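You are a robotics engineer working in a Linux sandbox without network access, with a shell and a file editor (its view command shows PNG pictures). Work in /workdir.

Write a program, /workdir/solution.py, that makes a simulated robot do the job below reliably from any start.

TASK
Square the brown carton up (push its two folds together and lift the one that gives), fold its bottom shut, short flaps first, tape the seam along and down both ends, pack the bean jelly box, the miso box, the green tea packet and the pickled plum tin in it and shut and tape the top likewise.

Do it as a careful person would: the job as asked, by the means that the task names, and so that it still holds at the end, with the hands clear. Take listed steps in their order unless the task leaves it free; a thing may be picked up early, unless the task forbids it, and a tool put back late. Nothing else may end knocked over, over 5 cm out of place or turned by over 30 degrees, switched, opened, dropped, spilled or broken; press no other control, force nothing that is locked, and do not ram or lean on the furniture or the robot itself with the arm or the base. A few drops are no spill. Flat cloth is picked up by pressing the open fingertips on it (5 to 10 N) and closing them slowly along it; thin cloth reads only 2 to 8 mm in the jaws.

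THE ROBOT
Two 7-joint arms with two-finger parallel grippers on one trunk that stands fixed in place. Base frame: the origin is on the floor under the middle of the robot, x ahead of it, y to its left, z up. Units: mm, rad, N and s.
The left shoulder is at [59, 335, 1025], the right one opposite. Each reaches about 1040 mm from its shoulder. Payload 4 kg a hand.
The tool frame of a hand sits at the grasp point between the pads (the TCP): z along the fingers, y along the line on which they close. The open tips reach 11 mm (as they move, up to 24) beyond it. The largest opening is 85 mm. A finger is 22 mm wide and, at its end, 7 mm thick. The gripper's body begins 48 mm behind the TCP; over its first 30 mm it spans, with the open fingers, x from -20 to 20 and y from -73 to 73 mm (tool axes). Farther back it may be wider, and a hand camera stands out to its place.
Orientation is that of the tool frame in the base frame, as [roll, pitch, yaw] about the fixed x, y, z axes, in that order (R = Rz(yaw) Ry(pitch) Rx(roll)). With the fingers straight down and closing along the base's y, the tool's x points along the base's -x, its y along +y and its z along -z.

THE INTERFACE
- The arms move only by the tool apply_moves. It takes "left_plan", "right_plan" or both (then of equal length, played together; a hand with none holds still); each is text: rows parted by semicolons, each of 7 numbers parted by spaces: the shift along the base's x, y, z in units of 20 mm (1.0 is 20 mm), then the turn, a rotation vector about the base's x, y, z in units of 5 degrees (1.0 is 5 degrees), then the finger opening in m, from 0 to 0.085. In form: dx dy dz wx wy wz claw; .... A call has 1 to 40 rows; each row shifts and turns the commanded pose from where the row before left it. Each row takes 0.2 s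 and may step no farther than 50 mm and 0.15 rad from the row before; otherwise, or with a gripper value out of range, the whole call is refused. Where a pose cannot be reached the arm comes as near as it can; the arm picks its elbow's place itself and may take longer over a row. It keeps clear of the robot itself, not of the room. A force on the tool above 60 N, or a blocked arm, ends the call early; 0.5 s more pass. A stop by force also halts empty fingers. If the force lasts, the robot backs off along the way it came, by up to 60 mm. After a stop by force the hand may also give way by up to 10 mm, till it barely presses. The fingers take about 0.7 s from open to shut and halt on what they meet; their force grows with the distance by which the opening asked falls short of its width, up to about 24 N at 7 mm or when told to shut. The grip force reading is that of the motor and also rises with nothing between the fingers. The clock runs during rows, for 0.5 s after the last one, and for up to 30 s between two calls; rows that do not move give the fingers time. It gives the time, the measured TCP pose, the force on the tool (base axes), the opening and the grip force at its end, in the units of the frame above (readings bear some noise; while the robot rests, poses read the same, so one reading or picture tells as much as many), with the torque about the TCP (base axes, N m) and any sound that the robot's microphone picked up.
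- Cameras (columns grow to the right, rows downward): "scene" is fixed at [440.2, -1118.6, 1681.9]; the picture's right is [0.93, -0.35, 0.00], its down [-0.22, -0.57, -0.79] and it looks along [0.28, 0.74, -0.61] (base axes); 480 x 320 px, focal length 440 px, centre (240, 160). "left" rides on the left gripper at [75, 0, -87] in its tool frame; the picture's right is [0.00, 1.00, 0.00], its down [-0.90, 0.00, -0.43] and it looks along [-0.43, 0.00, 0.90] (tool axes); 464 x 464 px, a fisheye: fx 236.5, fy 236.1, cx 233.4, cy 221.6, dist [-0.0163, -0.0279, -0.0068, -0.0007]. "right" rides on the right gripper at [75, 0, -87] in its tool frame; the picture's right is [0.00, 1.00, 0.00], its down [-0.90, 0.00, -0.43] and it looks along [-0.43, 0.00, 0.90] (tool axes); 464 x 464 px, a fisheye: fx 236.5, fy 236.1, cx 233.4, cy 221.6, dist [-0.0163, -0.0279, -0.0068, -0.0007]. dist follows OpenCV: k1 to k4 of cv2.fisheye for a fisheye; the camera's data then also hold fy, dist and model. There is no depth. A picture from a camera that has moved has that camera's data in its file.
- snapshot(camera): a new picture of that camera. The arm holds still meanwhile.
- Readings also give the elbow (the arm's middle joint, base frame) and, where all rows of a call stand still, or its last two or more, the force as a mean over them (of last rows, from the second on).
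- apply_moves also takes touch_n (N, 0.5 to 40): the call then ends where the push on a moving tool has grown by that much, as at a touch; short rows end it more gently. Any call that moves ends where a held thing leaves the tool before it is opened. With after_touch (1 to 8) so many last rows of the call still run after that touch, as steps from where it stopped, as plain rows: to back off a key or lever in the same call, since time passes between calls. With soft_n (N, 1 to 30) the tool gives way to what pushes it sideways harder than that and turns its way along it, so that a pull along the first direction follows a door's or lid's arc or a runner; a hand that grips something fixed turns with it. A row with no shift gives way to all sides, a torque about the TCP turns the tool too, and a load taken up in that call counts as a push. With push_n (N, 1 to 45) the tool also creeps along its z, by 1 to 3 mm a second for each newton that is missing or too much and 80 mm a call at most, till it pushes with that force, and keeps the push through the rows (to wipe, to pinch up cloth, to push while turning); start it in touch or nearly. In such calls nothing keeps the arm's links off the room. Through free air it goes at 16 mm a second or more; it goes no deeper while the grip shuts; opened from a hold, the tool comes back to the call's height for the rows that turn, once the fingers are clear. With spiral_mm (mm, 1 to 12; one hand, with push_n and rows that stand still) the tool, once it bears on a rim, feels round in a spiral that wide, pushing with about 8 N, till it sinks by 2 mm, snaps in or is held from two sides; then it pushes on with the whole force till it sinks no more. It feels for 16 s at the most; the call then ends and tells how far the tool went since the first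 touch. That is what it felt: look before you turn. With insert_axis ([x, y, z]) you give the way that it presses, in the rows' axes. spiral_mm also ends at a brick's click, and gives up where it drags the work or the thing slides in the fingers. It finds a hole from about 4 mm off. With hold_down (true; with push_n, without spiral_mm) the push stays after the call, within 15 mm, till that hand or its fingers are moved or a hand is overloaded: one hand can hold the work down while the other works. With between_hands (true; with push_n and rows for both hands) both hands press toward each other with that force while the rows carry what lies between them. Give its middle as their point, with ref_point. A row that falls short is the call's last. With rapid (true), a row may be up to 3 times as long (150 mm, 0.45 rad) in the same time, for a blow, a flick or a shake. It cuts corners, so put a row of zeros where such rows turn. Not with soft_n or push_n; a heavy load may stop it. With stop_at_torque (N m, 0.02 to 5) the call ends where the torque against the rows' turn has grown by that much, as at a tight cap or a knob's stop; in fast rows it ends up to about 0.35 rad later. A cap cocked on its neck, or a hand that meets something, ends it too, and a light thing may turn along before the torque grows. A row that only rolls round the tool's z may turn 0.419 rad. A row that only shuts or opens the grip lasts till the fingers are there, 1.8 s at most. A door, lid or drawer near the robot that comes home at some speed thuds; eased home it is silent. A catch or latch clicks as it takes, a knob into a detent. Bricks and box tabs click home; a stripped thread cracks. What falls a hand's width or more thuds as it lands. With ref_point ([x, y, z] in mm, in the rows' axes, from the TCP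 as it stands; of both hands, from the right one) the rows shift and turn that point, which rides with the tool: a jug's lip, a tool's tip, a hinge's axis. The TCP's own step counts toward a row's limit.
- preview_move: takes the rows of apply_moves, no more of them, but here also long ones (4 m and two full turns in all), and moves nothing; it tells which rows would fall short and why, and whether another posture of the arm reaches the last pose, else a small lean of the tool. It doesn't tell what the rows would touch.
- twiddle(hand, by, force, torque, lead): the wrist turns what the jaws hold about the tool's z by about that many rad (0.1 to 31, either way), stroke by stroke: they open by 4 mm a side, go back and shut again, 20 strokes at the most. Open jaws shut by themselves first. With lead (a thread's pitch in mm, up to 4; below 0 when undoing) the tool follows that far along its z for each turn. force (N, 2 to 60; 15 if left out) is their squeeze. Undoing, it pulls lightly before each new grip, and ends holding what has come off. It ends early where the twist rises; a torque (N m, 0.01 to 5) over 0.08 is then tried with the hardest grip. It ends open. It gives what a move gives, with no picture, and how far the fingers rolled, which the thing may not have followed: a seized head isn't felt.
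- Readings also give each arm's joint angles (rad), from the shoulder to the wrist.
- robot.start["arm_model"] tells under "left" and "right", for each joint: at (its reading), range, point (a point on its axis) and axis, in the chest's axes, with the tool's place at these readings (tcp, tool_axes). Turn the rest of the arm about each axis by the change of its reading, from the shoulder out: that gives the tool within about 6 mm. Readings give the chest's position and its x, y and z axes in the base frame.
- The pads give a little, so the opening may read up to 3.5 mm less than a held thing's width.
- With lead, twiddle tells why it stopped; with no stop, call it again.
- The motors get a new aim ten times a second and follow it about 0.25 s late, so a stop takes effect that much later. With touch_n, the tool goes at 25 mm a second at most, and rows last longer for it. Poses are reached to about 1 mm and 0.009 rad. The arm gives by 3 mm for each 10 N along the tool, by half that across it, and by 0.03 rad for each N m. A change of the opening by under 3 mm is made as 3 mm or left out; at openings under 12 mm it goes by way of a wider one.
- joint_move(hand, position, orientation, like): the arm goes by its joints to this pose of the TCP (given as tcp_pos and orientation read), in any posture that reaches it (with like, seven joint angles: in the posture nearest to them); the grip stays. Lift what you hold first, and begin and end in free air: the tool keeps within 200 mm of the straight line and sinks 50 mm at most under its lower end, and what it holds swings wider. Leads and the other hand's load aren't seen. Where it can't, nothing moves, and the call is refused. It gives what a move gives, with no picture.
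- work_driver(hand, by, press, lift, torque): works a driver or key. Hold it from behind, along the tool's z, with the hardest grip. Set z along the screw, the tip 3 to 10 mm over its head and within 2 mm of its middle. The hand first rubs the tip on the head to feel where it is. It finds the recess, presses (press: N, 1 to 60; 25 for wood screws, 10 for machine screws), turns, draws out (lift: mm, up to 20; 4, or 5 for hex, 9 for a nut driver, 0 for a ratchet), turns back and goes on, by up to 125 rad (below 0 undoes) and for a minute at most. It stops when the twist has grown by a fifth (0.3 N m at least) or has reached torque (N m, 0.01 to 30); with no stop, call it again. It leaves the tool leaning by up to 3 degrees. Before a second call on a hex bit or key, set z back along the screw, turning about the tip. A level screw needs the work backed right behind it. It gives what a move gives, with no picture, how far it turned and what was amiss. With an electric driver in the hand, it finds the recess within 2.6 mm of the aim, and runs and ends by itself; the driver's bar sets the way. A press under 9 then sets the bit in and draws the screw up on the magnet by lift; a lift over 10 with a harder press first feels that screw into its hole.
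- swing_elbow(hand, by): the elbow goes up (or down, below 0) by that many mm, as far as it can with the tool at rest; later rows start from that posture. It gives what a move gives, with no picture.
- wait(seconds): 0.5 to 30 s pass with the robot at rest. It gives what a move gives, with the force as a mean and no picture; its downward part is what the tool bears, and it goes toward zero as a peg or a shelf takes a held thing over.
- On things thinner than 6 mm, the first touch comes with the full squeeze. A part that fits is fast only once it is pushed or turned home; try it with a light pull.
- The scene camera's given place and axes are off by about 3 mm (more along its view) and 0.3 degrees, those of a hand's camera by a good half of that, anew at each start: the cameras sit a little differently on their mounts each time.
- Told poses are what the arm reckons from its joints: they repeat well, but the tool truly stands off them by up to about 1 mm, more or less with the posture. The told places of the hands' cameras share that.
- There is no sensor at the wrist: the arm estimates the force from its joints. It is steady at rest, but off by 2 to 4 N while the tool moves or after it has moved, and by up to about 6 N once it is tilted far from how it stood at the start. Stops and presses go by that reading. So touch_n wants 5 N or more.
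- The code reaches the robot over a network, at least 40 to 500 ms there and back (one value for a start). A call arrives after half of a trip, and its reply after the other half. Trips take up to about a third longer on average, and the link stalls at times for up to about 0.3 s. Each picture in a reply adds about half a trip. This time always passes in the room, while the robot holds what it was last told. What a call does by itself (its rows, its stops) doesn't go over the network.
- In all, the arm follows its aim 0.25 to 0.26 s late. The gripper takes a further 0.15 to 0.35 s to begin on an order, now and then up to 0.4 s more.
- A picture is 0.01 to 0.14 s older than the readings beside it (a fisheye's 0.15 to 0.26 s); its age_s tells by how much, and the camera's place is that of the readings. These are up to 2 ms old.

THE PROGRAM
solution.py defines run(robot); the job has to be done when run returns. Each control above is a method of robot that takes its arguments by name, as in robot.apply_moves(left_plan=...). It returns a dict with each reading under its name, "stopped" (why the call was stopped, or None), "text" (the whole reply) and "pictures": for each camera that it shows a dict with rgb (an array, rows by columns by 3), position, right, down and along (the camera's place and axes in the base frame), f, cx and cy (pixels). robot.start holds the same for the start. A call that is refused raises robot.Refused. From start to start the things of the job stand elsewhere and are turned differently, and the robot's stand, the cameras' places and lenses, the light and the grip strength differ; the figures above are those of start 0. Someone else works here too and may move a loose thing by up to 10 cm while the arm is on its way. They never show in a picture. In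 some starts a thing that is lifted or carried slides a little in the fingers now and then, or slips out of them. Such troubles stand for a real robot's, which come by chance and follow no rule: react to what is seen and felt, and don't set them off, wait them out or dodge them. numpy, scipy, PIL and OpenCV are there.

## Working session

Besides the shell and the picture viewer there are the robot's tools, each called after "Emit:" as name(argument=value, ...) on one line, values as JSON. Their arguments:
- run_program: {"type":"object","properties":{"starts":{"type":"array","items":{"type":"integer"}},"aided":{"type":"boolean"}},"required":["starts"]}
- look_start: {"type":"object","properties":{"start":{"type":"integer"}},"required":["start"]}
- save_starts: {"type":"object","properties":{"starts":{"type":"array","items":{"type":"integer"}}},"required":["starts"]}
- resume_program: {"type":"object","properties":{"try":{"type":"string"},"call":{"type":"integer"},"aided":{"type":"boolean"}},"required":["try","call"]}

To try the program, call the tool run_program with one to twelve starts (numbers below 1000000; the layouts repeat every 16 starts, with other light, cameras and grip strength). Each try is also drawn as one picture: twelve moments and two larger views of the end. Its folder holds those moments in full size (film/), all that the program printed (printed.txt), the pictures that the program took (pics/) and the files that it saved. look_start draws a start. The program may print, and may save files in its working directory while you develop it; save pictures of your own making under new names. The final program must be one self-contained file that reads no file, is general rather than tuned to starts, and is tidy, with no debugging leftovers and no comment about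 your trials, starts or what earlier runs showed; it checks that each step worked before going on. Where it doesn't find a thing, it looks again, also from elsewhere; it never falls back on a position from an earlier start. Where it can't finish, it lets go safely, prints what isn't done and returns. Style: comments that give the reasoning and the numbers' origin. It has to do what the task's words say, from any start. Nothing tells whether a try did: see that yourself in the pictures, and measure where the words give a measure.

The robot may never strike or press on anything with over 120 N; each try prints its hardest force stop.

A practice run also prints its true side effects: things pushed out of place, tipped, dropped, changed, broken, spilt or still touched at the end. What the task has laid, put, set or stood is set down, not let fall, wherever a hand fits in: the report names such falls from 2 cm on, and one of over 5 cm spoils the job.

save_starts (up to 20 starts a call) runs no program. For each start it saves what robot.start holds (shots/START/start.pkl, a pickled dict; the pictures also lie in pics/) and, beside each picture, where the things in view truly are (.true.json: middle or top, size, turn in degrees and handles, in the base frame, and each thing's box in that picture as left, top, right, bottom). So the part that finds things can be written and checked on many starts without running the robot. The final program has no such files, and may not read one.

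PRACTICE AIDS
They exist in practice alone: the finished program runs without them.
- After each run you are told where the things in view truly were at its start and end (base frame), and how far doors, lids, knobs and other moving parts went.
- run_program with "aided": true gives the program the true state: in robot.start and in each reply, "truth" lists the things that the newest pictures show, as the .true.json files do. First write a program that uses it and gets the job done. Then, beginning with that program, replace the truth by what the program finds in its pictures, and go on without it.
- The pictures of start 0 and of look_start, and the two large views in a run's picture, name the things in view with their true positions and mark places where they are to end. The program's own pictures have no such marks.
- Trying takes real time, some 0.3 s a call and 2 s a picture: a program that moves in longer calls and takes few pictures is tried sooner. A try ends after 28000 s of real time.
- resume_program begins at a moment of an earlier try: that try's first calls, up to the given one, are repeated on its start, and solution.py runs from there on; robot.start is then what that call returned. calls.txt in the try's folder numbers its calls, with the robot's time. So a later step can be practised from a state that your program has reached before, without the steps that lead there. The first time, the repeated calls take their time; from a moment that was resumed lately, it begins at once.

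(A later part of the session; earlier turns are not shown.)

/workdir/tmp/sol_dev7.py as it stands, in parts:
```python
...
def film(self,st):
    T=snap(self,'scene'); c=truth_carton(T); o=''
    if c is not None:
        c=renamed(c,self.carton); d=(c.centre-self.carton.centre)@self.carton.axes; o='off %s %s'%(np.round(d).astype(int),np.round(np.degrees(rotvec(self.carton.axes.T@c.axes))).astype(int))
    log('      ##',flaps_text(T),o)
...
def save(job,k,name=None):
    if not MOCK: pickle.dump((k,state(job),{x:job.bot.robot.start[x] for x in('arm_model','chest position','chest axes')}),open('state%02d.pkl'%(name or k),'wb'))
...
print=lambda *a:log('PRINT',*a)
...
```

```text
truly, at the start (base frame, mm): brown carton middle [674.0, -137.0, 742.0], turned -85.0 degrees; bean jelly box middle [731.0, 135.0, 758.0], turned -89.0 degrees; brown carton inside top [629.0, -141.0, 818.0], turned -85.0 degrees; miso box middle [652.0, 174.0, 764.0], turned -89.0 degrees; green tea packet middle [570.0, 172.0, 762.0], turned -89.0 degrees; pickled plum tin middle [611.0, 77.0, 765.0], turned -89.0 degrees; green tray middle [649.0, 134.0, 747.0], turned -89.0 degrees; brown carton back bottom flap middle [598.0, -295.0, 751.0], turned to 0.0 degrees (shut 90.0, open 0.0); brown carton front bottom flap middle [585.0, -145.0, 742.0], turned to 0.0 degrees (shut 90.0, open 0.0); brown carton left bottom flap middle [586.0, -110.0, 748.0], turned to 0.0 degrees (shut 90.0, open 0.0); brown carton back wall middle [687.0, -287.0, 751.0], turned to 178.0 degrees (shut 90.0, open 0.0); brown carton left wall middle [671.0, -103.0, 748.0], turned to 2.0 degrees (shut 90.0, open 0.0); brown carton back top flap middle [775.0, -279.0, 751.0], turned to 0.0 degrees (shut 90.0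, open 0.0); brown carton front top flap middle [762.0, -130.0, 742.0], turned to 0.0 degrees (shut 90.0, open 0.0); brown carton left top flap middle [755.0, -95.0, 748.0], turned to 0.0 degrees (shut 90.0, open 0.0); red tape gun middle [699.0, -475.0, 769.0], turned -22.0 degrees
truly, at the end (base frame, mm): brown carton middle [559.0, -213.0, 792.0], turned 130.0 degrees; red tape gun middle [685.0, -473.0, 769.0], turned -21.0 degrees; brown carton left wall middle [688.0, -248.0, 792.0], turned to 88.0 degrees (shut 90.0, open 0.0); brown carton left top flap middle [663.0, -220.0, 839.0], turned to 90.0 degrees (shut 90.0, open 0.0); brown carton right top flap middle [571.0, -105.0, 839.0], turned to 90.0 degrees (shut 90.0, open 0.0); brown carton front top flap middle [589.0, -189.0, 843.0], turned to 90.2 degrees (shut 90.0, open 0.0); brown carton back top flap middle [645.0, -136.0, 843.0], turned to 90.3 degrees (shut 90.0, open 0.0); brown carton right wall middle [546.0, -76.0, 792.0], turned to 88.0 degrees (shut 90.0, open 0.0); brown carton back wall middle [674.0, -111.0, 792.0], turned to 92.0 degrees (shut 90.0, open 0.0); yellow t-shirt middle [885.0, -708.0, 772.0], its own corners (two of the hem, then the upper outer ends) [[879.0, -629.0, 741.0], [888.0, -702.0, 741.0], [786.0, -757.0, 741.0], [961.0, -654.0, 741.0]], the middle of its top edge [861.0, -792.0, 745.0], 20% lying open; green tray middle [649.0, 133.0, 747.0], turned -89.0 degrees
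truly, parts that move: brown carton back bottom flap turns from 90 (shut) to 0 (open) degrees: 0 at the start, -1.5 to 90.5 on the way, 90 at the end; brown carton front bottom flap turns from 90 (shut) to 0 (open) degrees: 0 at the start, -0.6 to 90.3 on the way, 90 at the end; brown carton left bottom flap turns from 90 (shut) to 0 (open) degrees: 0 at the start, 0 to 116.4 on the way, 89.7 at the end; brown carton back wall turns from 90 (shut) to 0 (open) degrees: 178 at the start, 45 to 178 on the way, 92 at the end; brown carton left wall turns from 90 (shut) to 0 (open) degrees: 2 at the start, 2 to 135 on the way, 88 at the end; brown carton back top flap turns from 90 (shut) to 0 (open) degrees: 0 at the start, -1.7 to 90.4 on the way, 90.3 at the end; brown carton front top flap turns from 90 (shut) to 0 (open) degrees: 0 at the start, -0.7 to 90.3 on the way, 90.2 at the end; brown carton left top flap turns from 90 (shut) to 0 (open) degrees: 0 at the start, -0.9 to 102.1 on the way, 90 at the end
As I went to tape the bottom: it slipped out of the fingers.
The carton is packed, and taped shut at both ends.

start 1114: the program ran to its end; ended at 1307 s after 479 calls; force stops 0; side effects: none; picture: runs/084_start1114/film.png
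truly, at the start (base frame, mm): brown carton middle [540.0, 355.0, 742.0], turned -28.0 degrees; bean jelly box middle [436.0, 598.0, 758.0], turned -46.0 degrees; brown carton inside top [520.0, 316.0, 818.0], turned -28.0 degrees; miso box middle [352.0, 573.0, 764.0], turned -46.0 degrees; green tea packet middle [293.0, 516.0, 762.0], turned -46.0 degrees; pickled plum tin middle [388.0, 473.0, 765.0], turned -46.0 degrees; green tray middle [377.0, 541.0, 747.0], turned -46.0 degrees; tea towel middle [504.0, 763.0, 757.0], its own corners [[440.0, 880.0, 741.0], [486.0, 795.0, 741.0], [492.0, 620.0, 741.0], [616.0, 796.0, 741.0]], 30% lying open; brown carton left top flap middle [549.0, 447.0, 748.0], turned to 0.0 degrees (shut 90.0, open 0.0); brown carton front bottom flap middle [499.0, 277.0, 742.0], turned to 0.0 degrees (shut 90.0, open 0.0); brown carton left bottom flap middle [470.0, 297.0, 748.0], turned to 0.0 degrees (shut 90.0, open 0.0); brown carton front top flap middle [582.0, 434.0, 742.0], turned to 0.0 degrees (shut 90.0, open 0.0); brown carton left wall middle [509.0, 372.0, 748.0], turned to 2.0 degrees (shut 90.0, open 0.0); brown carton back bottom flap middle [631.0, 207.0, 751.0], turned to 0.0 degrees (shut 90.0, open 0.0)
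truly, at the end (base frame, mm): brown carton middle [554.0, 210.0, 792.0], turned 163.0 degrees; red tape gun middle [857.0, 148.0, 769.0], turned 60.0 degrees; brown carton right top flap middle [504.0, 307.0, 839.0], turned to 90.0 degrees (shut 90.0, open 0.0); brown carton back top flap middle [583.0, 322.0, 843.0], turned to 90.3 degrees (shut 90.0, open 0.0); brown carton right wall middle [467.0, 317.0, 792.0], turned to 87.6 degrees (shut 90.0, open 0.0); brown carton back wall middle [594.0, 358.0, 792.0], turned to 92.4 degrees (shut 90.0, open 0.0); brown carton front top flap middle [565.0, 246.0, 843.0], turned to 90.2 degrees (shut 90.0, open 0.0); brown carton left wall middle [681.0, 251.0, 792.0], turned to 87.6 degrees (shut 90.0, open 0.0); green tray middle [377.0, 541.0, 747.0], turned -46.0 degrees; brown carton left top flap middle [644.0, 260.0, 839.0], turned to 90.0 degrees (shut 90.0, open 0.0); yellow t-shirt middle [1162.0, 90.0, 772.0], its own corners (two of the hem, then the upper outer ends) [[1102.0, 142.0, 741.0], [1159.0, 97.0, 741.0], [1126.0, -14.0, 741.0], [1177.0, 183.0, 741.0]], the middle of its top edge [1204.0, 14.0, 745.0], 20% lying open; tea towel middle [504.0, 763.0, 757.0], its own corners [[440.0, 880.0, 741.0], [486.0, 795.0, 741.0], [492.0, 620.0, 741.0], [616.0, 796.0, 741.0]], 30% lying open
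truly, parts that move: brown carton left top flap turns from 90 (shut) to 0 (open) degrees: 0 at the start, -1.2 to 99 on the way, 90 at the end; brown carton front bottom flap turns from 90 (shut) to 0 (open) degrees: 0 at the start, -0.8 to 90.5 on the way, 90 at the end; brown carton left bottom flap turns from 90 (shut) to 0 (open) degrees: 0 at the start, 0 to 117.8 on the way, 89.7 at the end; brown carton front top flap turns from 90 (shut) to 0 (open) degrees: 0 at the start, -2.4 to 90.4 on the way, 90.2 at the end; brown carton left wall turns from 90 (shut) to 0 (open) degrees: 2 at the start, 2 to 135 on the way, 87.6 at the end; brown carton back bottom flap turns from 90 (shut) to 0 (open) degrees: 0 at the start, -0.2 to 90.3 on the way, 90 at the end; brown carton back wall turns from 90 (shut) to 0 (open) degrees: 178 at the start, 45 to 178 on the way, 92.4 at the end; brown carton back top flap turns from 90 (shut) to 0 (open) degrees: 0 at the start, 0 to 90.3 on the way, 90.3 at the end
The carton is packed, and taped shut at both ends.

start 1115: the program ran to its end; ended at 1235 s after 467 calls; force stops 0; side effects: none; picture: runs/084_start1115/film.png
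truly, at the start (base frame, mm): bean jelly box middle [482.0, 620.0, 758.0], turned -47.0 degrees; brown carton inside top [604.0, 382.0, 818.0], turned -53.0 degrees; miso box middle [397.0, 596.0, 764.0], turned -47.0 degrees; green tea packet middle [337.0, 540.0, 762.0], turned -47.0 degrees; pickled plum tin middle [431.0, 496.0, 765.0], turned -47.0 degrees; green tray middle [422.0, 564.0, 747.0], turned -47.0 degrees; brown carton left bottom flap middle [551.0, 386.0, 748.0], turned to 0.0 degrees (shut 90.0, open 0.0); brown carton left wall middle [619.0, 437.0, 748.0], turned to 2.0 degrees (shut 90.0, open 0.0); brown carton front bottom flap middle [569.0, 355.0, 742.0], turned to 0.0 degrees (shut 90.0, open 0.0); brown carton left top flap middle [686.0, 488.0, 748.0], turned to 0.0 degrees (shut 90.0, open 0.0); brown carton front top flap middle [711.0, 462.0, 742.0], turned to 0.0 degrees (shut 90.0, open 0.0); tea towel middle [539.0, 798.0, 757.0], its own corners [[476.0, 916.0, 741.0], [522.0, 830.0, 741.0], [527.0, 655.0, 741.0], [652.0, 832.0, 741.0]], 30% lying open; brown carton back bottom flap middle [659.0, 235.0, 751.0], turned to 0.0 degrees (shut 90.0, open 0.0)
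truly, at the end (base frame, mm): brown carton middle [628.0, 190.0, 792.0], turned 155.0 degrees; brown carton left wall middle [759.0, 214.0, 792.0], turned to 87.6 degrees (shut 90.0, open 0.0); brown carton left top flap middle [724.0, 229.0, 839.0], turned to 90.0 degrees (shut 90.0, open 0.0); red tape gun middle [900.0, 143.0, 769.0], turned 34.0 degrees; brown carton front top flap middle [644.0, 225.0, 843.0], turned to 90.3 degrees (shut 90.0, open 0.0); brown carton back top flap middle [671.0, 297.0, 843.0], turned to 90.3 degrees (shut 90.0, open 0.0); brown carton right top flap middle [591.0, 293.0, 839.0], turned to 90.0 degrees (shut 90.0, open 0.0); brown carton back wall middle [687.0, 332.0, 792.0], turned to 92.4 degrees (shut 90.0, open 0.0); brown carton right wall middle [556.0, 308.0, 792.0], turned to 87.6 degrees (shut 90.0, open 0.0); yellow t-shirt middle [1197.0, 126.0, 772.0], its own corners (two of the hem, then the upper outer ends) [[1137.0, 177.0, 741.0], [1195.0, 133.0, 741.0], [1162.0, 21.0, 741.0], [1212.0, 218.0, 741.0]], the middle of its top edge [1240.0, 49.0, 745.0], 20% lying open
truly, parts that move: brown carton left bottom flap turns from 90 (shut) to 0 (open) degrees: 0 at the start, 0 to 114.8 on the way, 89.7 at the end; brown carton left wall turns from 90 (shut) to 0 (open) degrees: 2 at the start, 2 to 135 on the way, 87.6 at the end; brown carton front bottom flap turns from 90 (shut) to 0 (open) degrees: 0 at the start, 0 to 90.5 on the way, 90 at the end; brown carton left top flap turns from 90 (shut) to 0 (open) degrees: 0 at the start, -0.4 to 97.3 on the way, 90 at the end; brown carton front top flap turns from 90 (shut) to 0 (open) degrees: 0 at the start, 0 to 90.3 on the way, 90.3 at the end; brown carton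 back bottom flap turns from 90 (shut) to 0 (open) degrees: 0 at the start, 0 to 90.3 on the way, 90 at the end; brown carton back wall turns from 90 (shut) to 0 (open) degrees: 178 at the start, 45 to 178 on the way, 92.4 at the end; brown carton back top flap turns from 90 (shut) to 0 (open) degrees: 0 at the start, 0 to 90.3 on the way, 90.3 at the end
As I went to fold the bottom's short flaps and a long one: no way to fold a long flap.
As I went to fold the bottom's short flaps and a long one: no way to fold a long flap.
As I went to fold the bottom's short flaps and a long one: no way to fold a long flap.
The carton is packed, and taped shut at both ends.
```

```bash
cd /workdir && ls runs/084_start1104 runs/084_start1104/film && ls runs/084_start1104/pics | tail -12 && python3 -c "
from PIL import Image
import glob
print(Image.open('runs/084_start1104/film.png').size)
for f in sorted(glob.glob('runs/084_start1104/film/*')): print(f, Image.open(f).size if f.endswith(('png','jpg')) else '')
"; for s in 1113 1115; do echo == $s; cat runs/084_start$s/printed.txt; done; cmp solution.py runs/084_start1104/solution.py && echo same
```

```text
runs/084_start1104:
calls.txt
film
film.png
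pics
printed.txt
solution.py

runs/084_start1104/film:
00_0s.png
01_56s.png
02_100s.png
03_145s.png
04_192s.png
05_287s.png
06_358s.png
07_506s.png
08_628s.png
09_809s.png
10_1116s.png
11_1227s.png
426_right.json
426_right.png
468_right.json
468_right.png
476_right.json
476_right.png
481_right.json
481_right.png
482_left.json
482_left.png
483_right.json
483_right.png
(1280, 1000)
runs/084_start1104/film/00_0s.png (640, 400)
runs/084_start1104/film/01_56s.png (640, 400)
runs/084_start1104/film/02_100s.png (640, 400)
runs/084_start1104/film/03_145s.png (640, 400)
runs/084_start1104/film/04_192s.png (640, 400)
runs/084_start1104/film/05_287s.png (640, 400)
runs/084_start1104/film/06_358s.png (640, 400)
runs/084_start1104/film/07_506s.png (640, 400)
runs/084_start1104/film/08_628s.png (640, 400)
runs/084_start1104/film/09_809s.png (640, 400)
runs/084_start1104/film/10_1116s.png (640, 400)
runs/084_start1104/film/11_1227s.png (640, 400)
== 1113
As I went to tape the bottom: it slipped out of the fingers.
The carton is packed, and taped shut at both ends.
== 1115
As I went to fold the bottom's short flaps and a long one: no way to fold a long flap.
As I went to fold the bottom's short flaps and a long one: no way to fold a long flap.
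As I went to fold the bottom's short flaps and a long one: no way to fold a long flap.
The carton is packed, and taped shut at both ends.
same
```

View /workdir/runs/084_start1113/film.png

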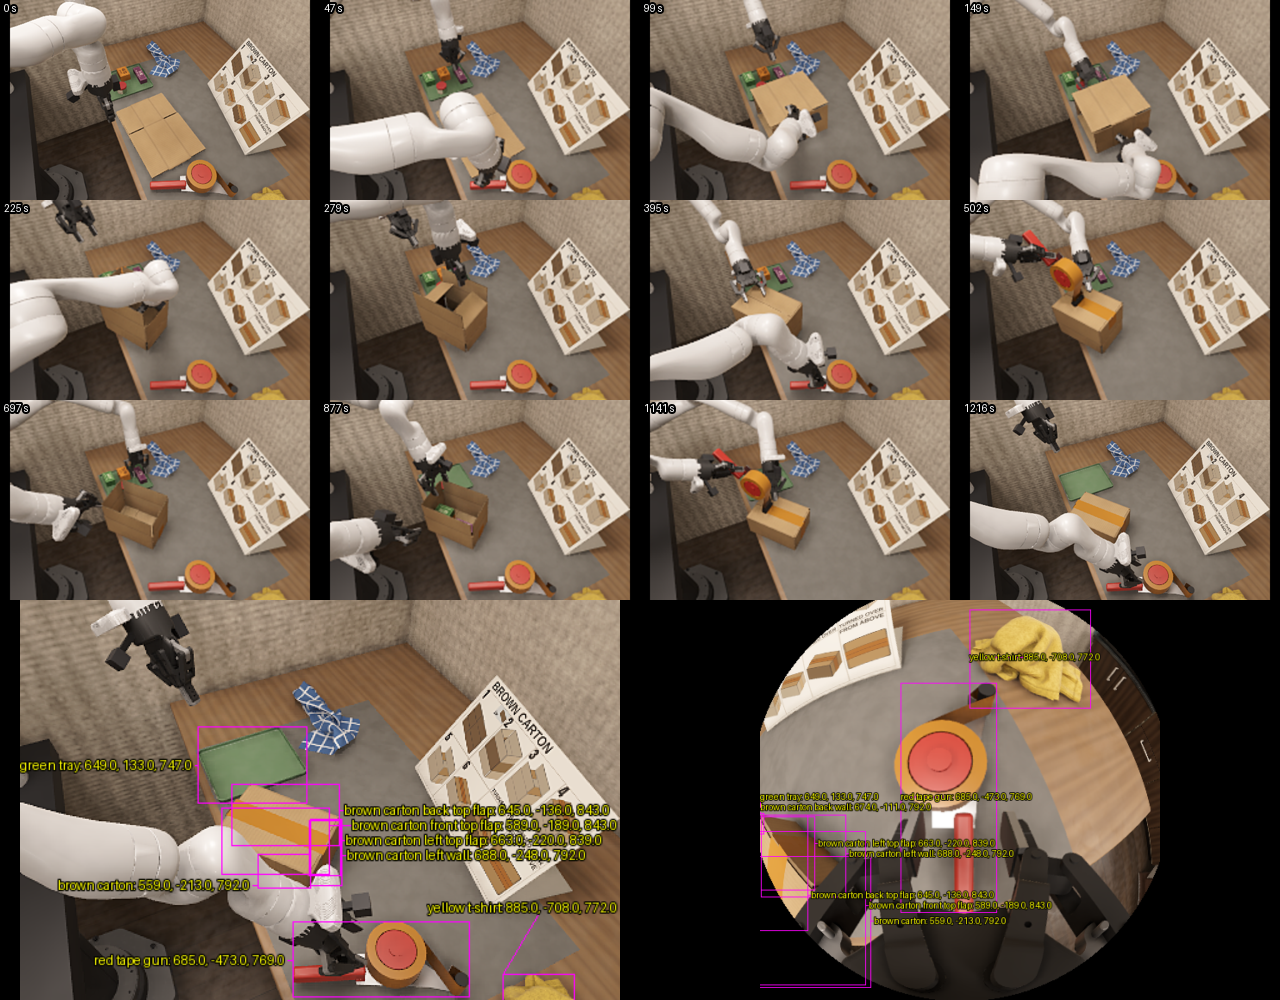

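```bash
cd /workdir && python3 - <<'E'
from PIL import Image, ImageDraw
import glob
def sheet(idx,name):
    W,H=480,360
    im=Image.new('RGB',(4*W,3*H))
    for k,s in enumerate(range(1104,1116)):
        f=sorted(glob.glob(f'runs/084_start{s}/film/*.png'))[idx]
        p=Image.open(f).convert('RGB').crop((120,40,520,340)).resize((W,H),Image.LANCZOS)
        ImageDraw.Draw(p).text((4,4),f'{s} {f.split("/")[-1]}',fill='yellow')
        im.paste(p,(k%4*W,k//4*H))
    im.save(name)
sheet(11,'tmp/fin_end.png'); sheet(7,'tmp/fin_bottom.png'); sheet(10,'tmp/fin_top.png')
E
grep -n -i -E "slip|left the|stopp" runs/084_start1113/calls.txt | head; head -5 runs/084_start1113/calls.txt
```

```text
1 4.1 s joint_move
2 6.5 s joint_move
3 6.8 s snapshot
4 7.5 s snapshot
5 32.5 s apply_moves
```

View /workdir/tmp/fin_end.png

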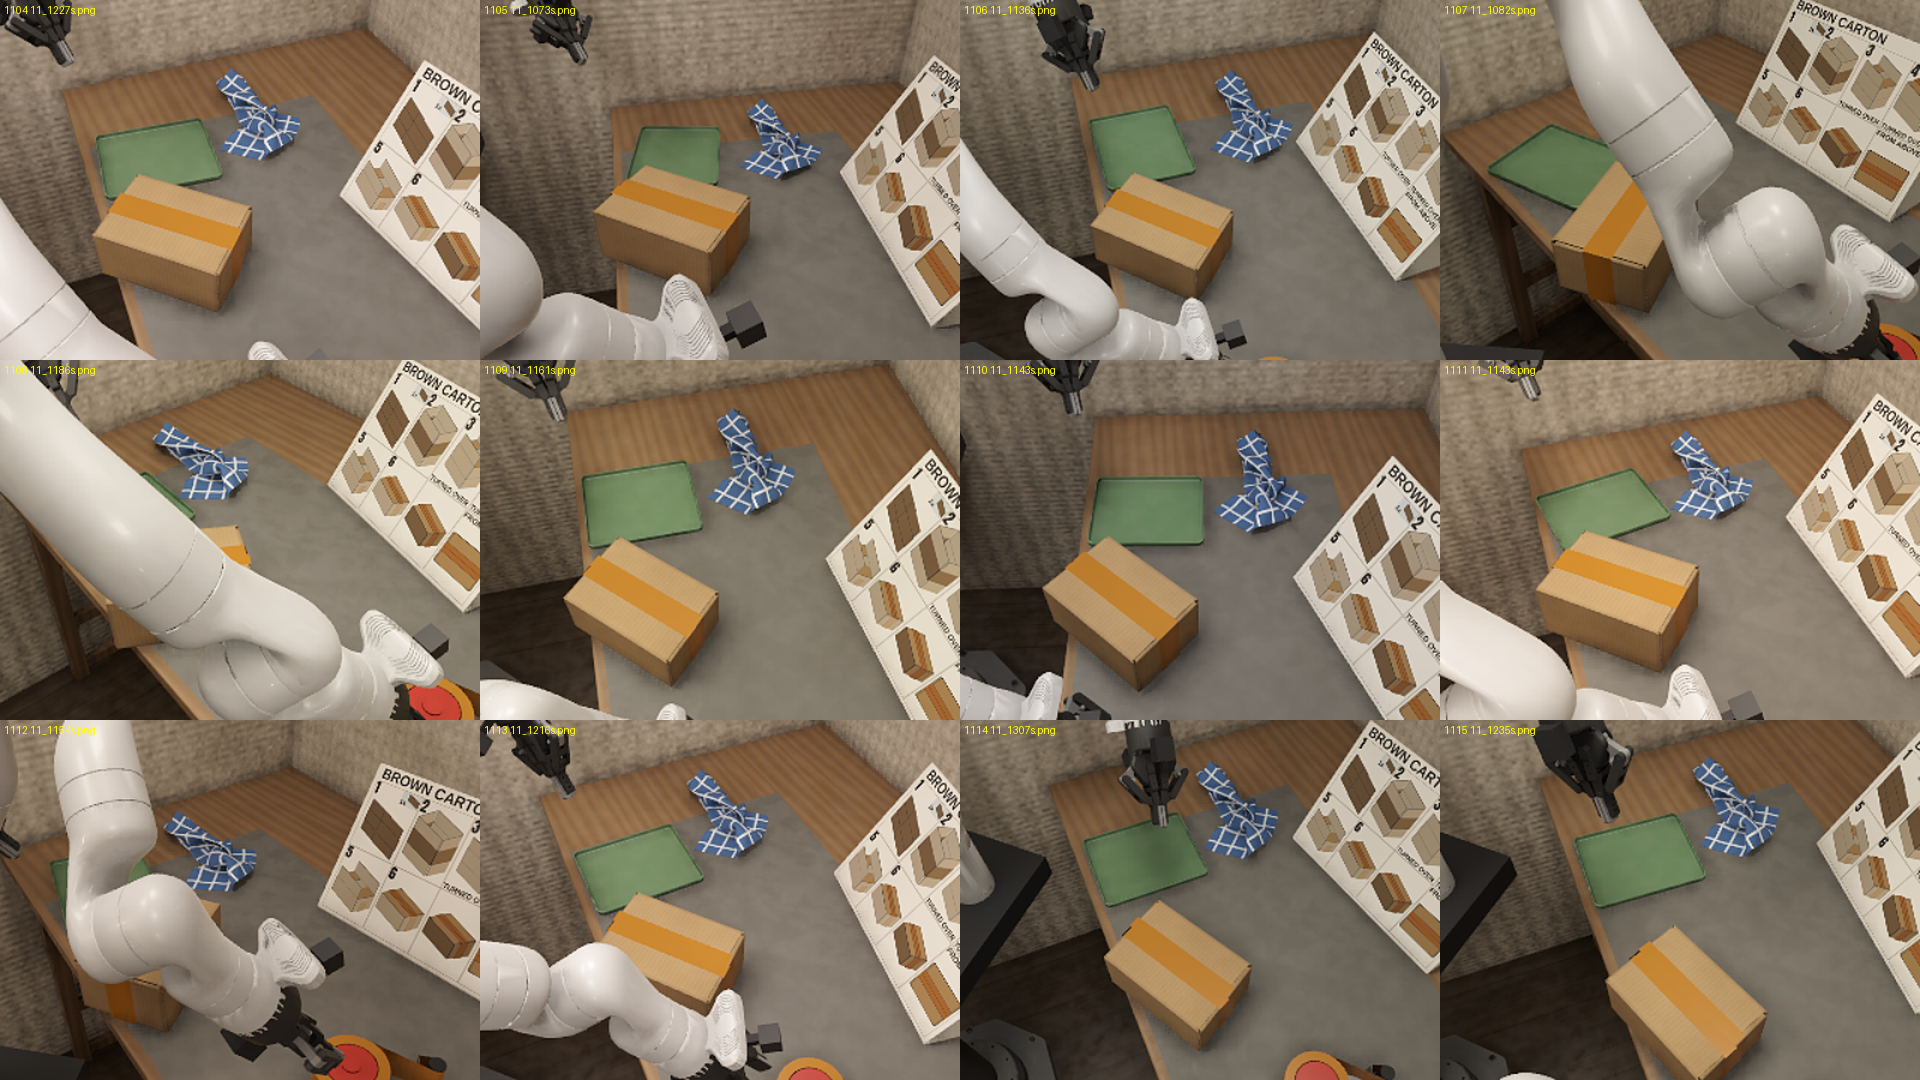

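View /workdir/tmp/fin_bottom.png

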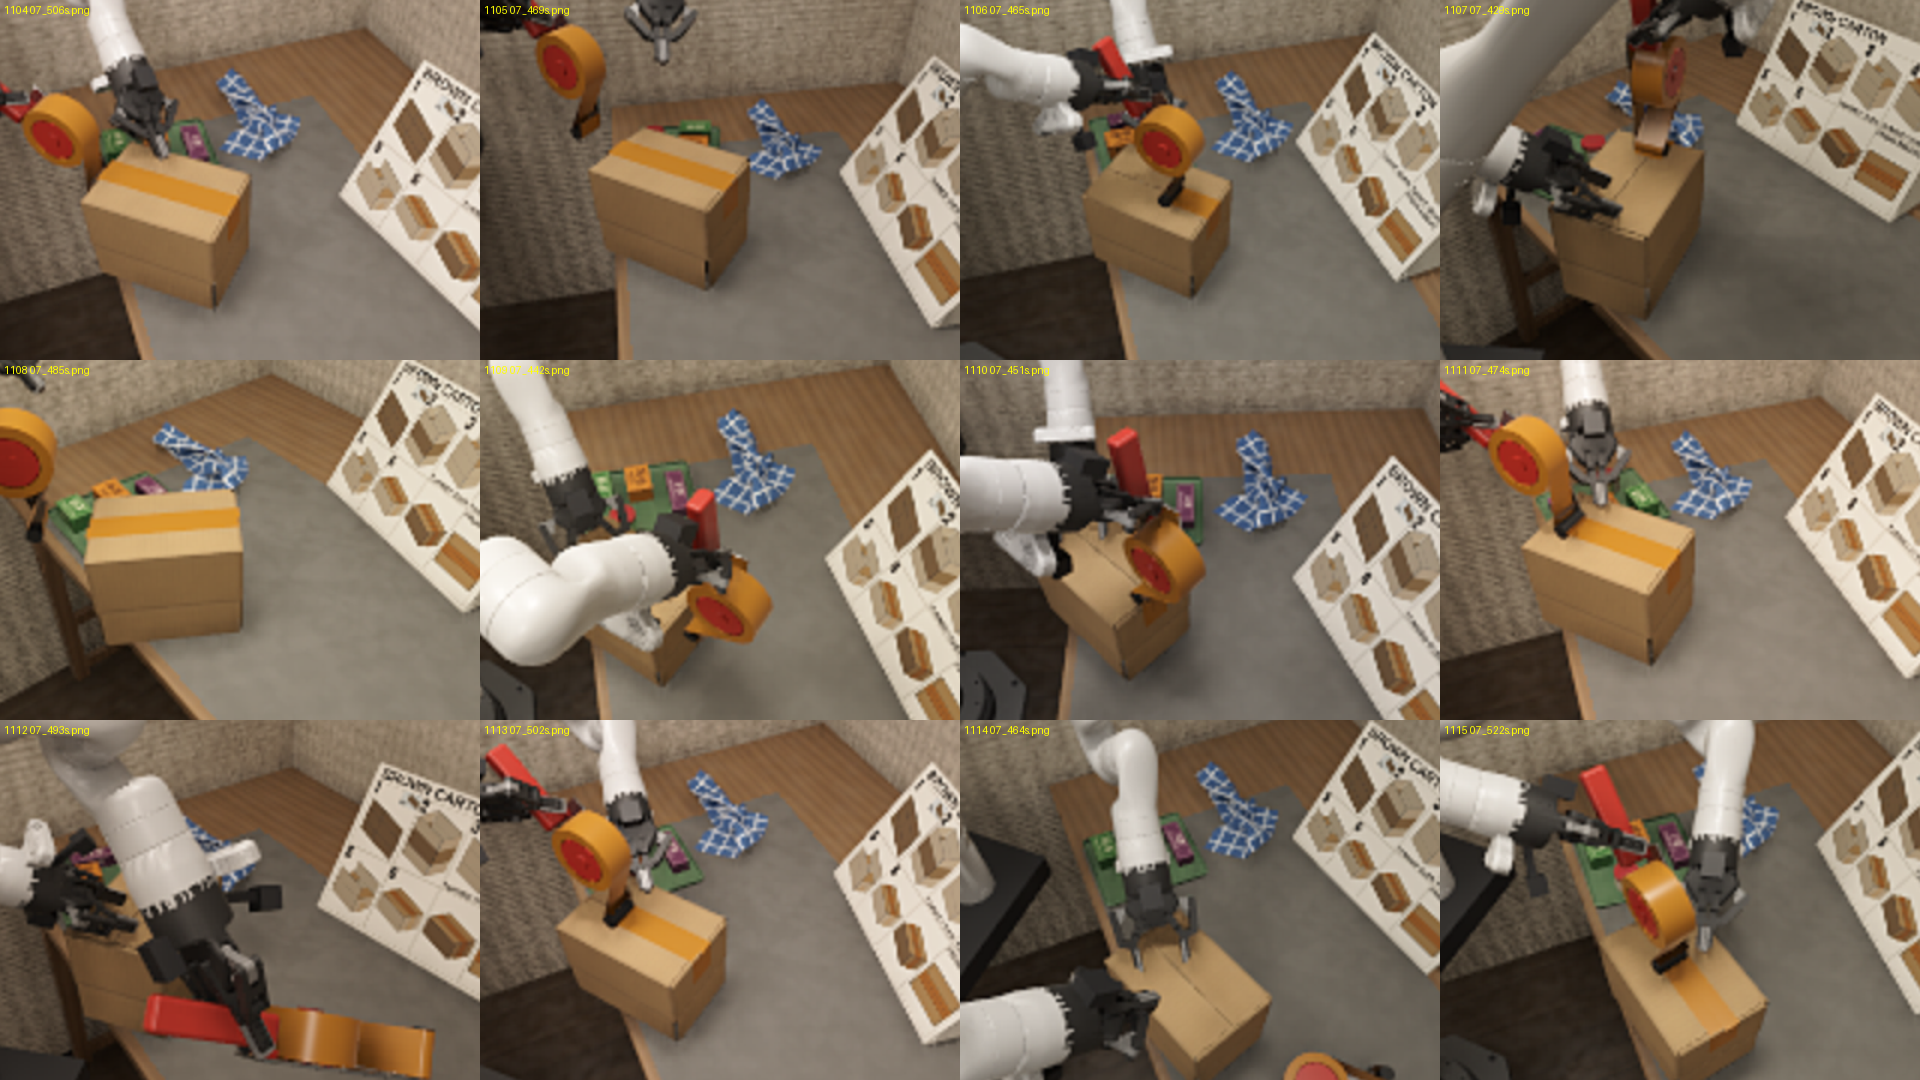

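```bash
cd /workdir && for s in 1108 1112 1113; do echo == $s; ls runs/084_start$s/pics/*.png | xargs -n1 basename | tr '\n' ' '; echo; done; grep -n "def check_tape" -A45 solution.py | head -90; grep -n "def tape" solution.py; awk '$2>380 && $2<600' runs/084_start1113/calls.txt | tr '\n' ';'
```

```text
== 1108
000_left.png 000_right.png 000_scene.png 004_left.png 005_right.png 017_left.png 018_right.png 021_left.png 022_right.png 042_left.png 043_right.png 048_left.png 049_right.png 057_left.png 058_right.png 066_left.png 067_right.png 074_left.png 075_right.png 082_left.png 083_right.png 090_left.png 091_right.png 097_left.png 098_right.png 106_left.png 107_right.png 110_left.png 111_right.png 119_left.png 120_right.png 126_left.png 127_right.png 130_left.png 131_right.png 141_left.png 142_right.png 150_left.png 151_right.png 159_right.png 162_right.png 166_right.png 170_right.png 212_right.png 219_right.png 225_right.png 226_left.png 227_right.png 233_left.png 234_right.png 241_left.png 242_right.png 249_left.png 250_right.png 256_left.png 257_right.png 260_left.png 261_right.png 264_left.png 266_left.png 270_left.png 272_left.png 277_left.png 278_right.png 285_left.png 286_right.png 291_left.png 293_left.png 299_left.png 300_right.png 306_left.png 307_right.png 313_left.png 315_left.png 320_left.png 321_right.png 328_left.png 329_right.png 333_left.png 335_left.png 340_left.png 341_right.png 353_left.png 354_right.png 360_left.png 361_right.png 366_left.png 367_right.png 373_left.png 374_right.png 379_left.png 380_right.png 384_left.png 385_right.png 395_left.png 396_right.png 403_left.png 404_right.png 411_right.png 413_right.png 417_right.png 428_right.png 431_right.png 472_right.png 477_right.png 482_right.png 483_left.png 484_right.png 
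== 1112
000_left.png 000_right.png 000_scene.png 004_left.png 005_right.png 016_left.png 017_right.png 020_left.png 021_right.png 027_left.png 028_right.png 038_left.png 039_right.png 042_left.png 043_right.png 062_left.png 063_right.png 073_left.png 074_right.png 083_left.png 084_right.png 093_left.png 094_right.png 101_left.png 102_right.png 112_left.png 113_right.png 119_left.png 120_right.png 127_left.png 128_right.png 135_left.png 136_right.png 143_left.png 144_right.png 151_left.png 152_right.png 160_left.png 161_right.png 165_left.png 166_right.png 176_left.png 177_right.png 180_left.png 181_right.png 183_left.png 184_right.png 187_left.png 188_right.png 191_left.png 192_right.png 198_left.png 199_right.png 204_right.png 206_right.png 210_right.png 216_right.png 258_right.png 265_right.png 267_right.png 272_right.png 273_left.png 274_right.png 280_left.png 281_right.png 287_left.png 288_right.png 292_left.png 293_right.png 300_left.png 301_right.png 303_left.png 304_right.png 311_right.png 313_right.png 318_left.png 319_right.png 326_left.png 327_right.png 332_right.png 334_right.png 340_left.png 341_right.png 347_left.png 348_right.png 354_right.png 356_right.png 361_left.png 362_right.png 368_left.png 369_right.png 374_right.png 376_right.png 381_left.png 382_right.png 392_left.png 393_right.png 399_left.png 400_right.png 404_left.png 405_right.png 412_left.png 413_right.png 421_left.png 422_right.png 425_left.png 426_right.png 436_left.png 437_right.png 444_left.png 445_right.png 449_right.png 451_right.png 455_right.png 460_right.png 501_right.png 507_right.png 509_right.png 514_right.png 515_left.png 516_right.png 
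== 1113
000_left.png 000_right.png 000_scene.png 004_left.png 005_right.png 018_left.png 019_right.png 022_left.png 023_right.png 043_left.png 044_right.png 049_left.png 050_right.png 058_left.png 059_right.png 065_left.png 066_right.png 073_left.png 074_right.png 079_left.png 080_right.png 088_left.png 089_right.png 093_left.png 094_right.png 101_left.png 102_right.png 114_left.png 115_right.png 118_left.png 119_right.png 130_left.png 131_right.png 135_left.png 136_right.png 138_left.png 139_right.png 143_left.png 144_right.png 151_left.png 152_right.png 159_right.png 161_right.png 166_right.png 170_right.png 172_right.png 176_right.png 181_right.png 224_right.png 231_right.png 237_right.png 238_left.png 239_right.png 248_left.png 249_right.png 255_left.png 256_right.png 263_left.png 264_right.png 270_left.png 271_right.png 274_left.png 275_right.png 280_left.png 282_left.png 288_left.png 289_right.png 295_left.png 296_right.png 302_left.png 304_left.png 309_left.png 310_right.png 317_left.png 318_right.png 323_left.png 326_left.png 331_left.png 332_right.png 338_left.png 339_right.png 344_left.png 346_left.png 351_left.png 352_right.png 362_left.png 363_right.png 369_left.png 370_right.png 374_left.png 375_right.png 382_left.png 383_right.png 388_left.png 389_right.png 392_left.png 393_right.png 403_left.png 404_right.png 411_left.png 412_right.png 416_right.png 418_right.png 423_right.png 426_right.png 467_right.png 476_right.png 481_right.png 482_left.png 483_right.png 
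2377:    def check_tape(self, since, rips):
2378-        """Whether tape has been heard coming off the roll so often, which it does every 18 mm, before it snapped."""
2379-        return (self.bot.heard[since:] + ["snap"]).index("snap") >= rips
2380-
2381-    def lay_tape(self, plan):
2382-        bot, far = self.bot, self.carton.axes[:, 0]
2383-        bot.play(plan, "lower", step=6)
2384-        self.roll_end(plan, "up", -far)
2385-        since = len(bot.heard)
2386-        bot.play(plan, "over", only="right", step=6, angle=0.05)
2387-        extra = self.roll(plan, "on", -Z, 0, (-6, 8))
2388-        if not self.check_tape(since, 4):
2389-            raise Trouble("the tape did not stick to the flaps")
2390-        bot.play(plan, "make way", only="left", step=12)
2391-        bot.play(plan, "brace", only="left", step=6)
2392-        self.holding = plan.poses("brace")["left"][0] + Z * HOLD
2393-        self.roll(plan, "along", -Z, extra, (extra - 3, extra + 3))
2394-        bot.play(plan, "round", only="right", shift={"right": -Z * extra}, step=6, angle=0.05)
2395-        shift = self.roll_end(plan, "down", far)
2396-        if not self.check_tape(since, 13):
2397-            raise Trouble("the tape did not stick all along the seam")
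2398-        for stage in ("cut", "cut again"):
2399-            bot.play(plan, stage, only="right", shift=shift, step=4, angle=0.03)
2400-            if bot.heard[-1] == "snap":
2401-                return
2402-        if "snap" not in bot.heard[since:]:
2403-            raise Trouble("the blade did not cut the tape")
2404-
2405-    def tape(self):
2406-        if self.grip:       # a try has failed, and the gun may have shifted in the fingers
2407-            self.put_gun_back()
2408-            self.see_carton()
2409-        self.take_gun()
2410-        bot, solids = self.bot, self.around()
2411-        for _ in range(4):
2412-            plan = best_plan(bot, "tape the seam", [(plan_tape, self.carton, self.grip, self.holding, solids)] * 2)
2413-            bot.begin(plan, solids)
2414-            if self.see_grip():
2415-                break
2416-        try:
2417-            self.lay_tape(plan)
2418-        except Trouble:
2419-            # Going back the way it came would drag at the carton: the gun is drawn off along its handle.
2420-            bot.go({"right": [Pose(bot.place("right"), bot.tool("right"), 0) - bot.tool("right") @ self.grip[1][0] * 70]})
2421-            bot.trail = []
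2422-            raise
2405:    def tape(self):
124 380.1 s apply_moves;125 383.7 s joint_move;126 387.4 s joint_move;127 391.0 s joint_move;128 394.6 s joint_move;129 394.9 s snapshot;130 398.4 s apply_moves;131 398.7 s snapshot;132 403.3 s apply_moves;133 404.8 s apply_moves;134 408.2 s apply_moves;135 411.5 s joint_move;136 411.9 s snapshot;137 428.9 s apply_moves;138 431.3 s joint_move;139 431.6 s snapshot;140 434.3 s apply_moves;141 434.5 s snapshot;142 438.9 s apply_moves;143 440.4 s apply_moves;144 444.2 s apply_moves;145 444.5 s snapshot;146 451.7 s joint_move;147 454.8 s joint_move;148 457.8 s joint_move;149 458.2 s snapshot;150 462.7 s apply_moves;151 465.4 s apply_moves;152 466.5 s apply_moves;153 467.7 s apply_moves;154 469.0 s apply_moves;155 470.3 s apply_moves;156 471.5 s apply_moves;157 475.3 s apply_moves;158 476.5 s apply_moves;159 477.5 s apply_moves;160 479.2 s apply_moves;161 480.7 s apply_moves;162 482.4 s apply_moves;163 484.0 s apply_moves;164 485.6 s apply_moves;165 487.2 s apply_moves;166 490.6 s apply_moves;167 492.6 s apply_moves;168 494.9 s apply_moves;169 497.3 s apply_moves;170 499.5 s apply_moves;171 501.8 s apply_moves;172 504.1 s apply_moves;173 506.1 s apply_moves;174 507.7 s apply_moves;175 509.1 s apply_moves;176 511.8 s apply_moves;177 513.2 s apply_moves;178 514.2 s apply_moves;179 515.2 s apply_moves;180 516.2 s apply_moves;181 517.1 s apply_moves;182 518.2 s apply_moves;183 519.2 s apply_moves;184 520.2 s apply_moves;185 521.2 s apply_moves;186 524.8 s apply_moves;187 527.8 s apply_moves;188 530.7 s apply_moves;189 531.0 s snapshot;190 535.9 s joint_move;191 539.7 s joint_move;192 543.0 s joint_move;193 546.3 s joint_move;194 549.5 s joint_move;195 553.6 s joint_move;196 554.0 s snapshot;197 557.9 s apply_moves;198 560.1 s apply_moves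;199 562.2 s apply_moves;200 564.7 s apply_moves;201 565.0 s snapshot;202 566.5 s snapshot;203 567.0 s snapshot;204 573.2 s apply_moves;205 576.4 s joint_move;206 579.7 s joint_move;207 582.8 s joint_move;208 586.0 s joint_move;209 588.1 s joint_move;210 591.1 s joint_move;211 591.4 s snapshot;212 591.9 s snapshot;213 595.7 s apply_moves;214 597.8 s apply_moves;
```

```bash
cd /workdir && python3 - <<'E'
from PIL import Image, ImageDraw
import glob,re,json
rows=[(1108,['212_right','340_left','472_right','483_left']),(1112,['258_right','381_left','501_right','515_left']),(1113,['161_right','166_right','170_right','176_right'])]
im=Image.new('RGB',(4*464,3*464))
for r,(s,ns) in enumerate(rows):
    for c,n in enumerate(ns):
        p=Image.open(f'runs/084_start{s}/pics/{n}.png').convert('RGB')
        ImageDraw.Draw(p).text((4,4),f'{s} {n}',fill='yellow'); im.paste(p,(c*464,r*464))
im.save('tmp/fin_hand.png')
# the carton's two ends, from the hand cameras at the very end
im=Image.new('RGB',(6*320,4*320))
for k,s in enumerate(range(1104,1116)):
    fs=sorted(glob.glob(f'runs/084_start{s}/pics/*.png'))
    left=[f for f in fs if 'left' in f][-1]
    # first right picture after the last long gap: taken just after the tape is cut
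    rs=[f for f in fs if 'right' in f]; num=[int(f.split('/')[-1][:3]) for f in rs]
    gaps=[i for i in range(1,len(rs)) if num[i]-num[i-1]>30]
    for j,f in enumerate((rs[gaps[0]],rs[gaps[-1]])):
        p=Image.open(f).convert('RGB').resize((320,320),Image.LANCZOS)
        ImageDraw.Draw(p).text((4,4),f'{s} {"bottom" if j==0 else "top"} {f.split("/")[-1]}',fill='yellow')
        q=2*k+j; im.paste(p,(q%6*320,q//6*320))
im.save('tmp/fin_cut.png')
E
```

```text
(no output)
```

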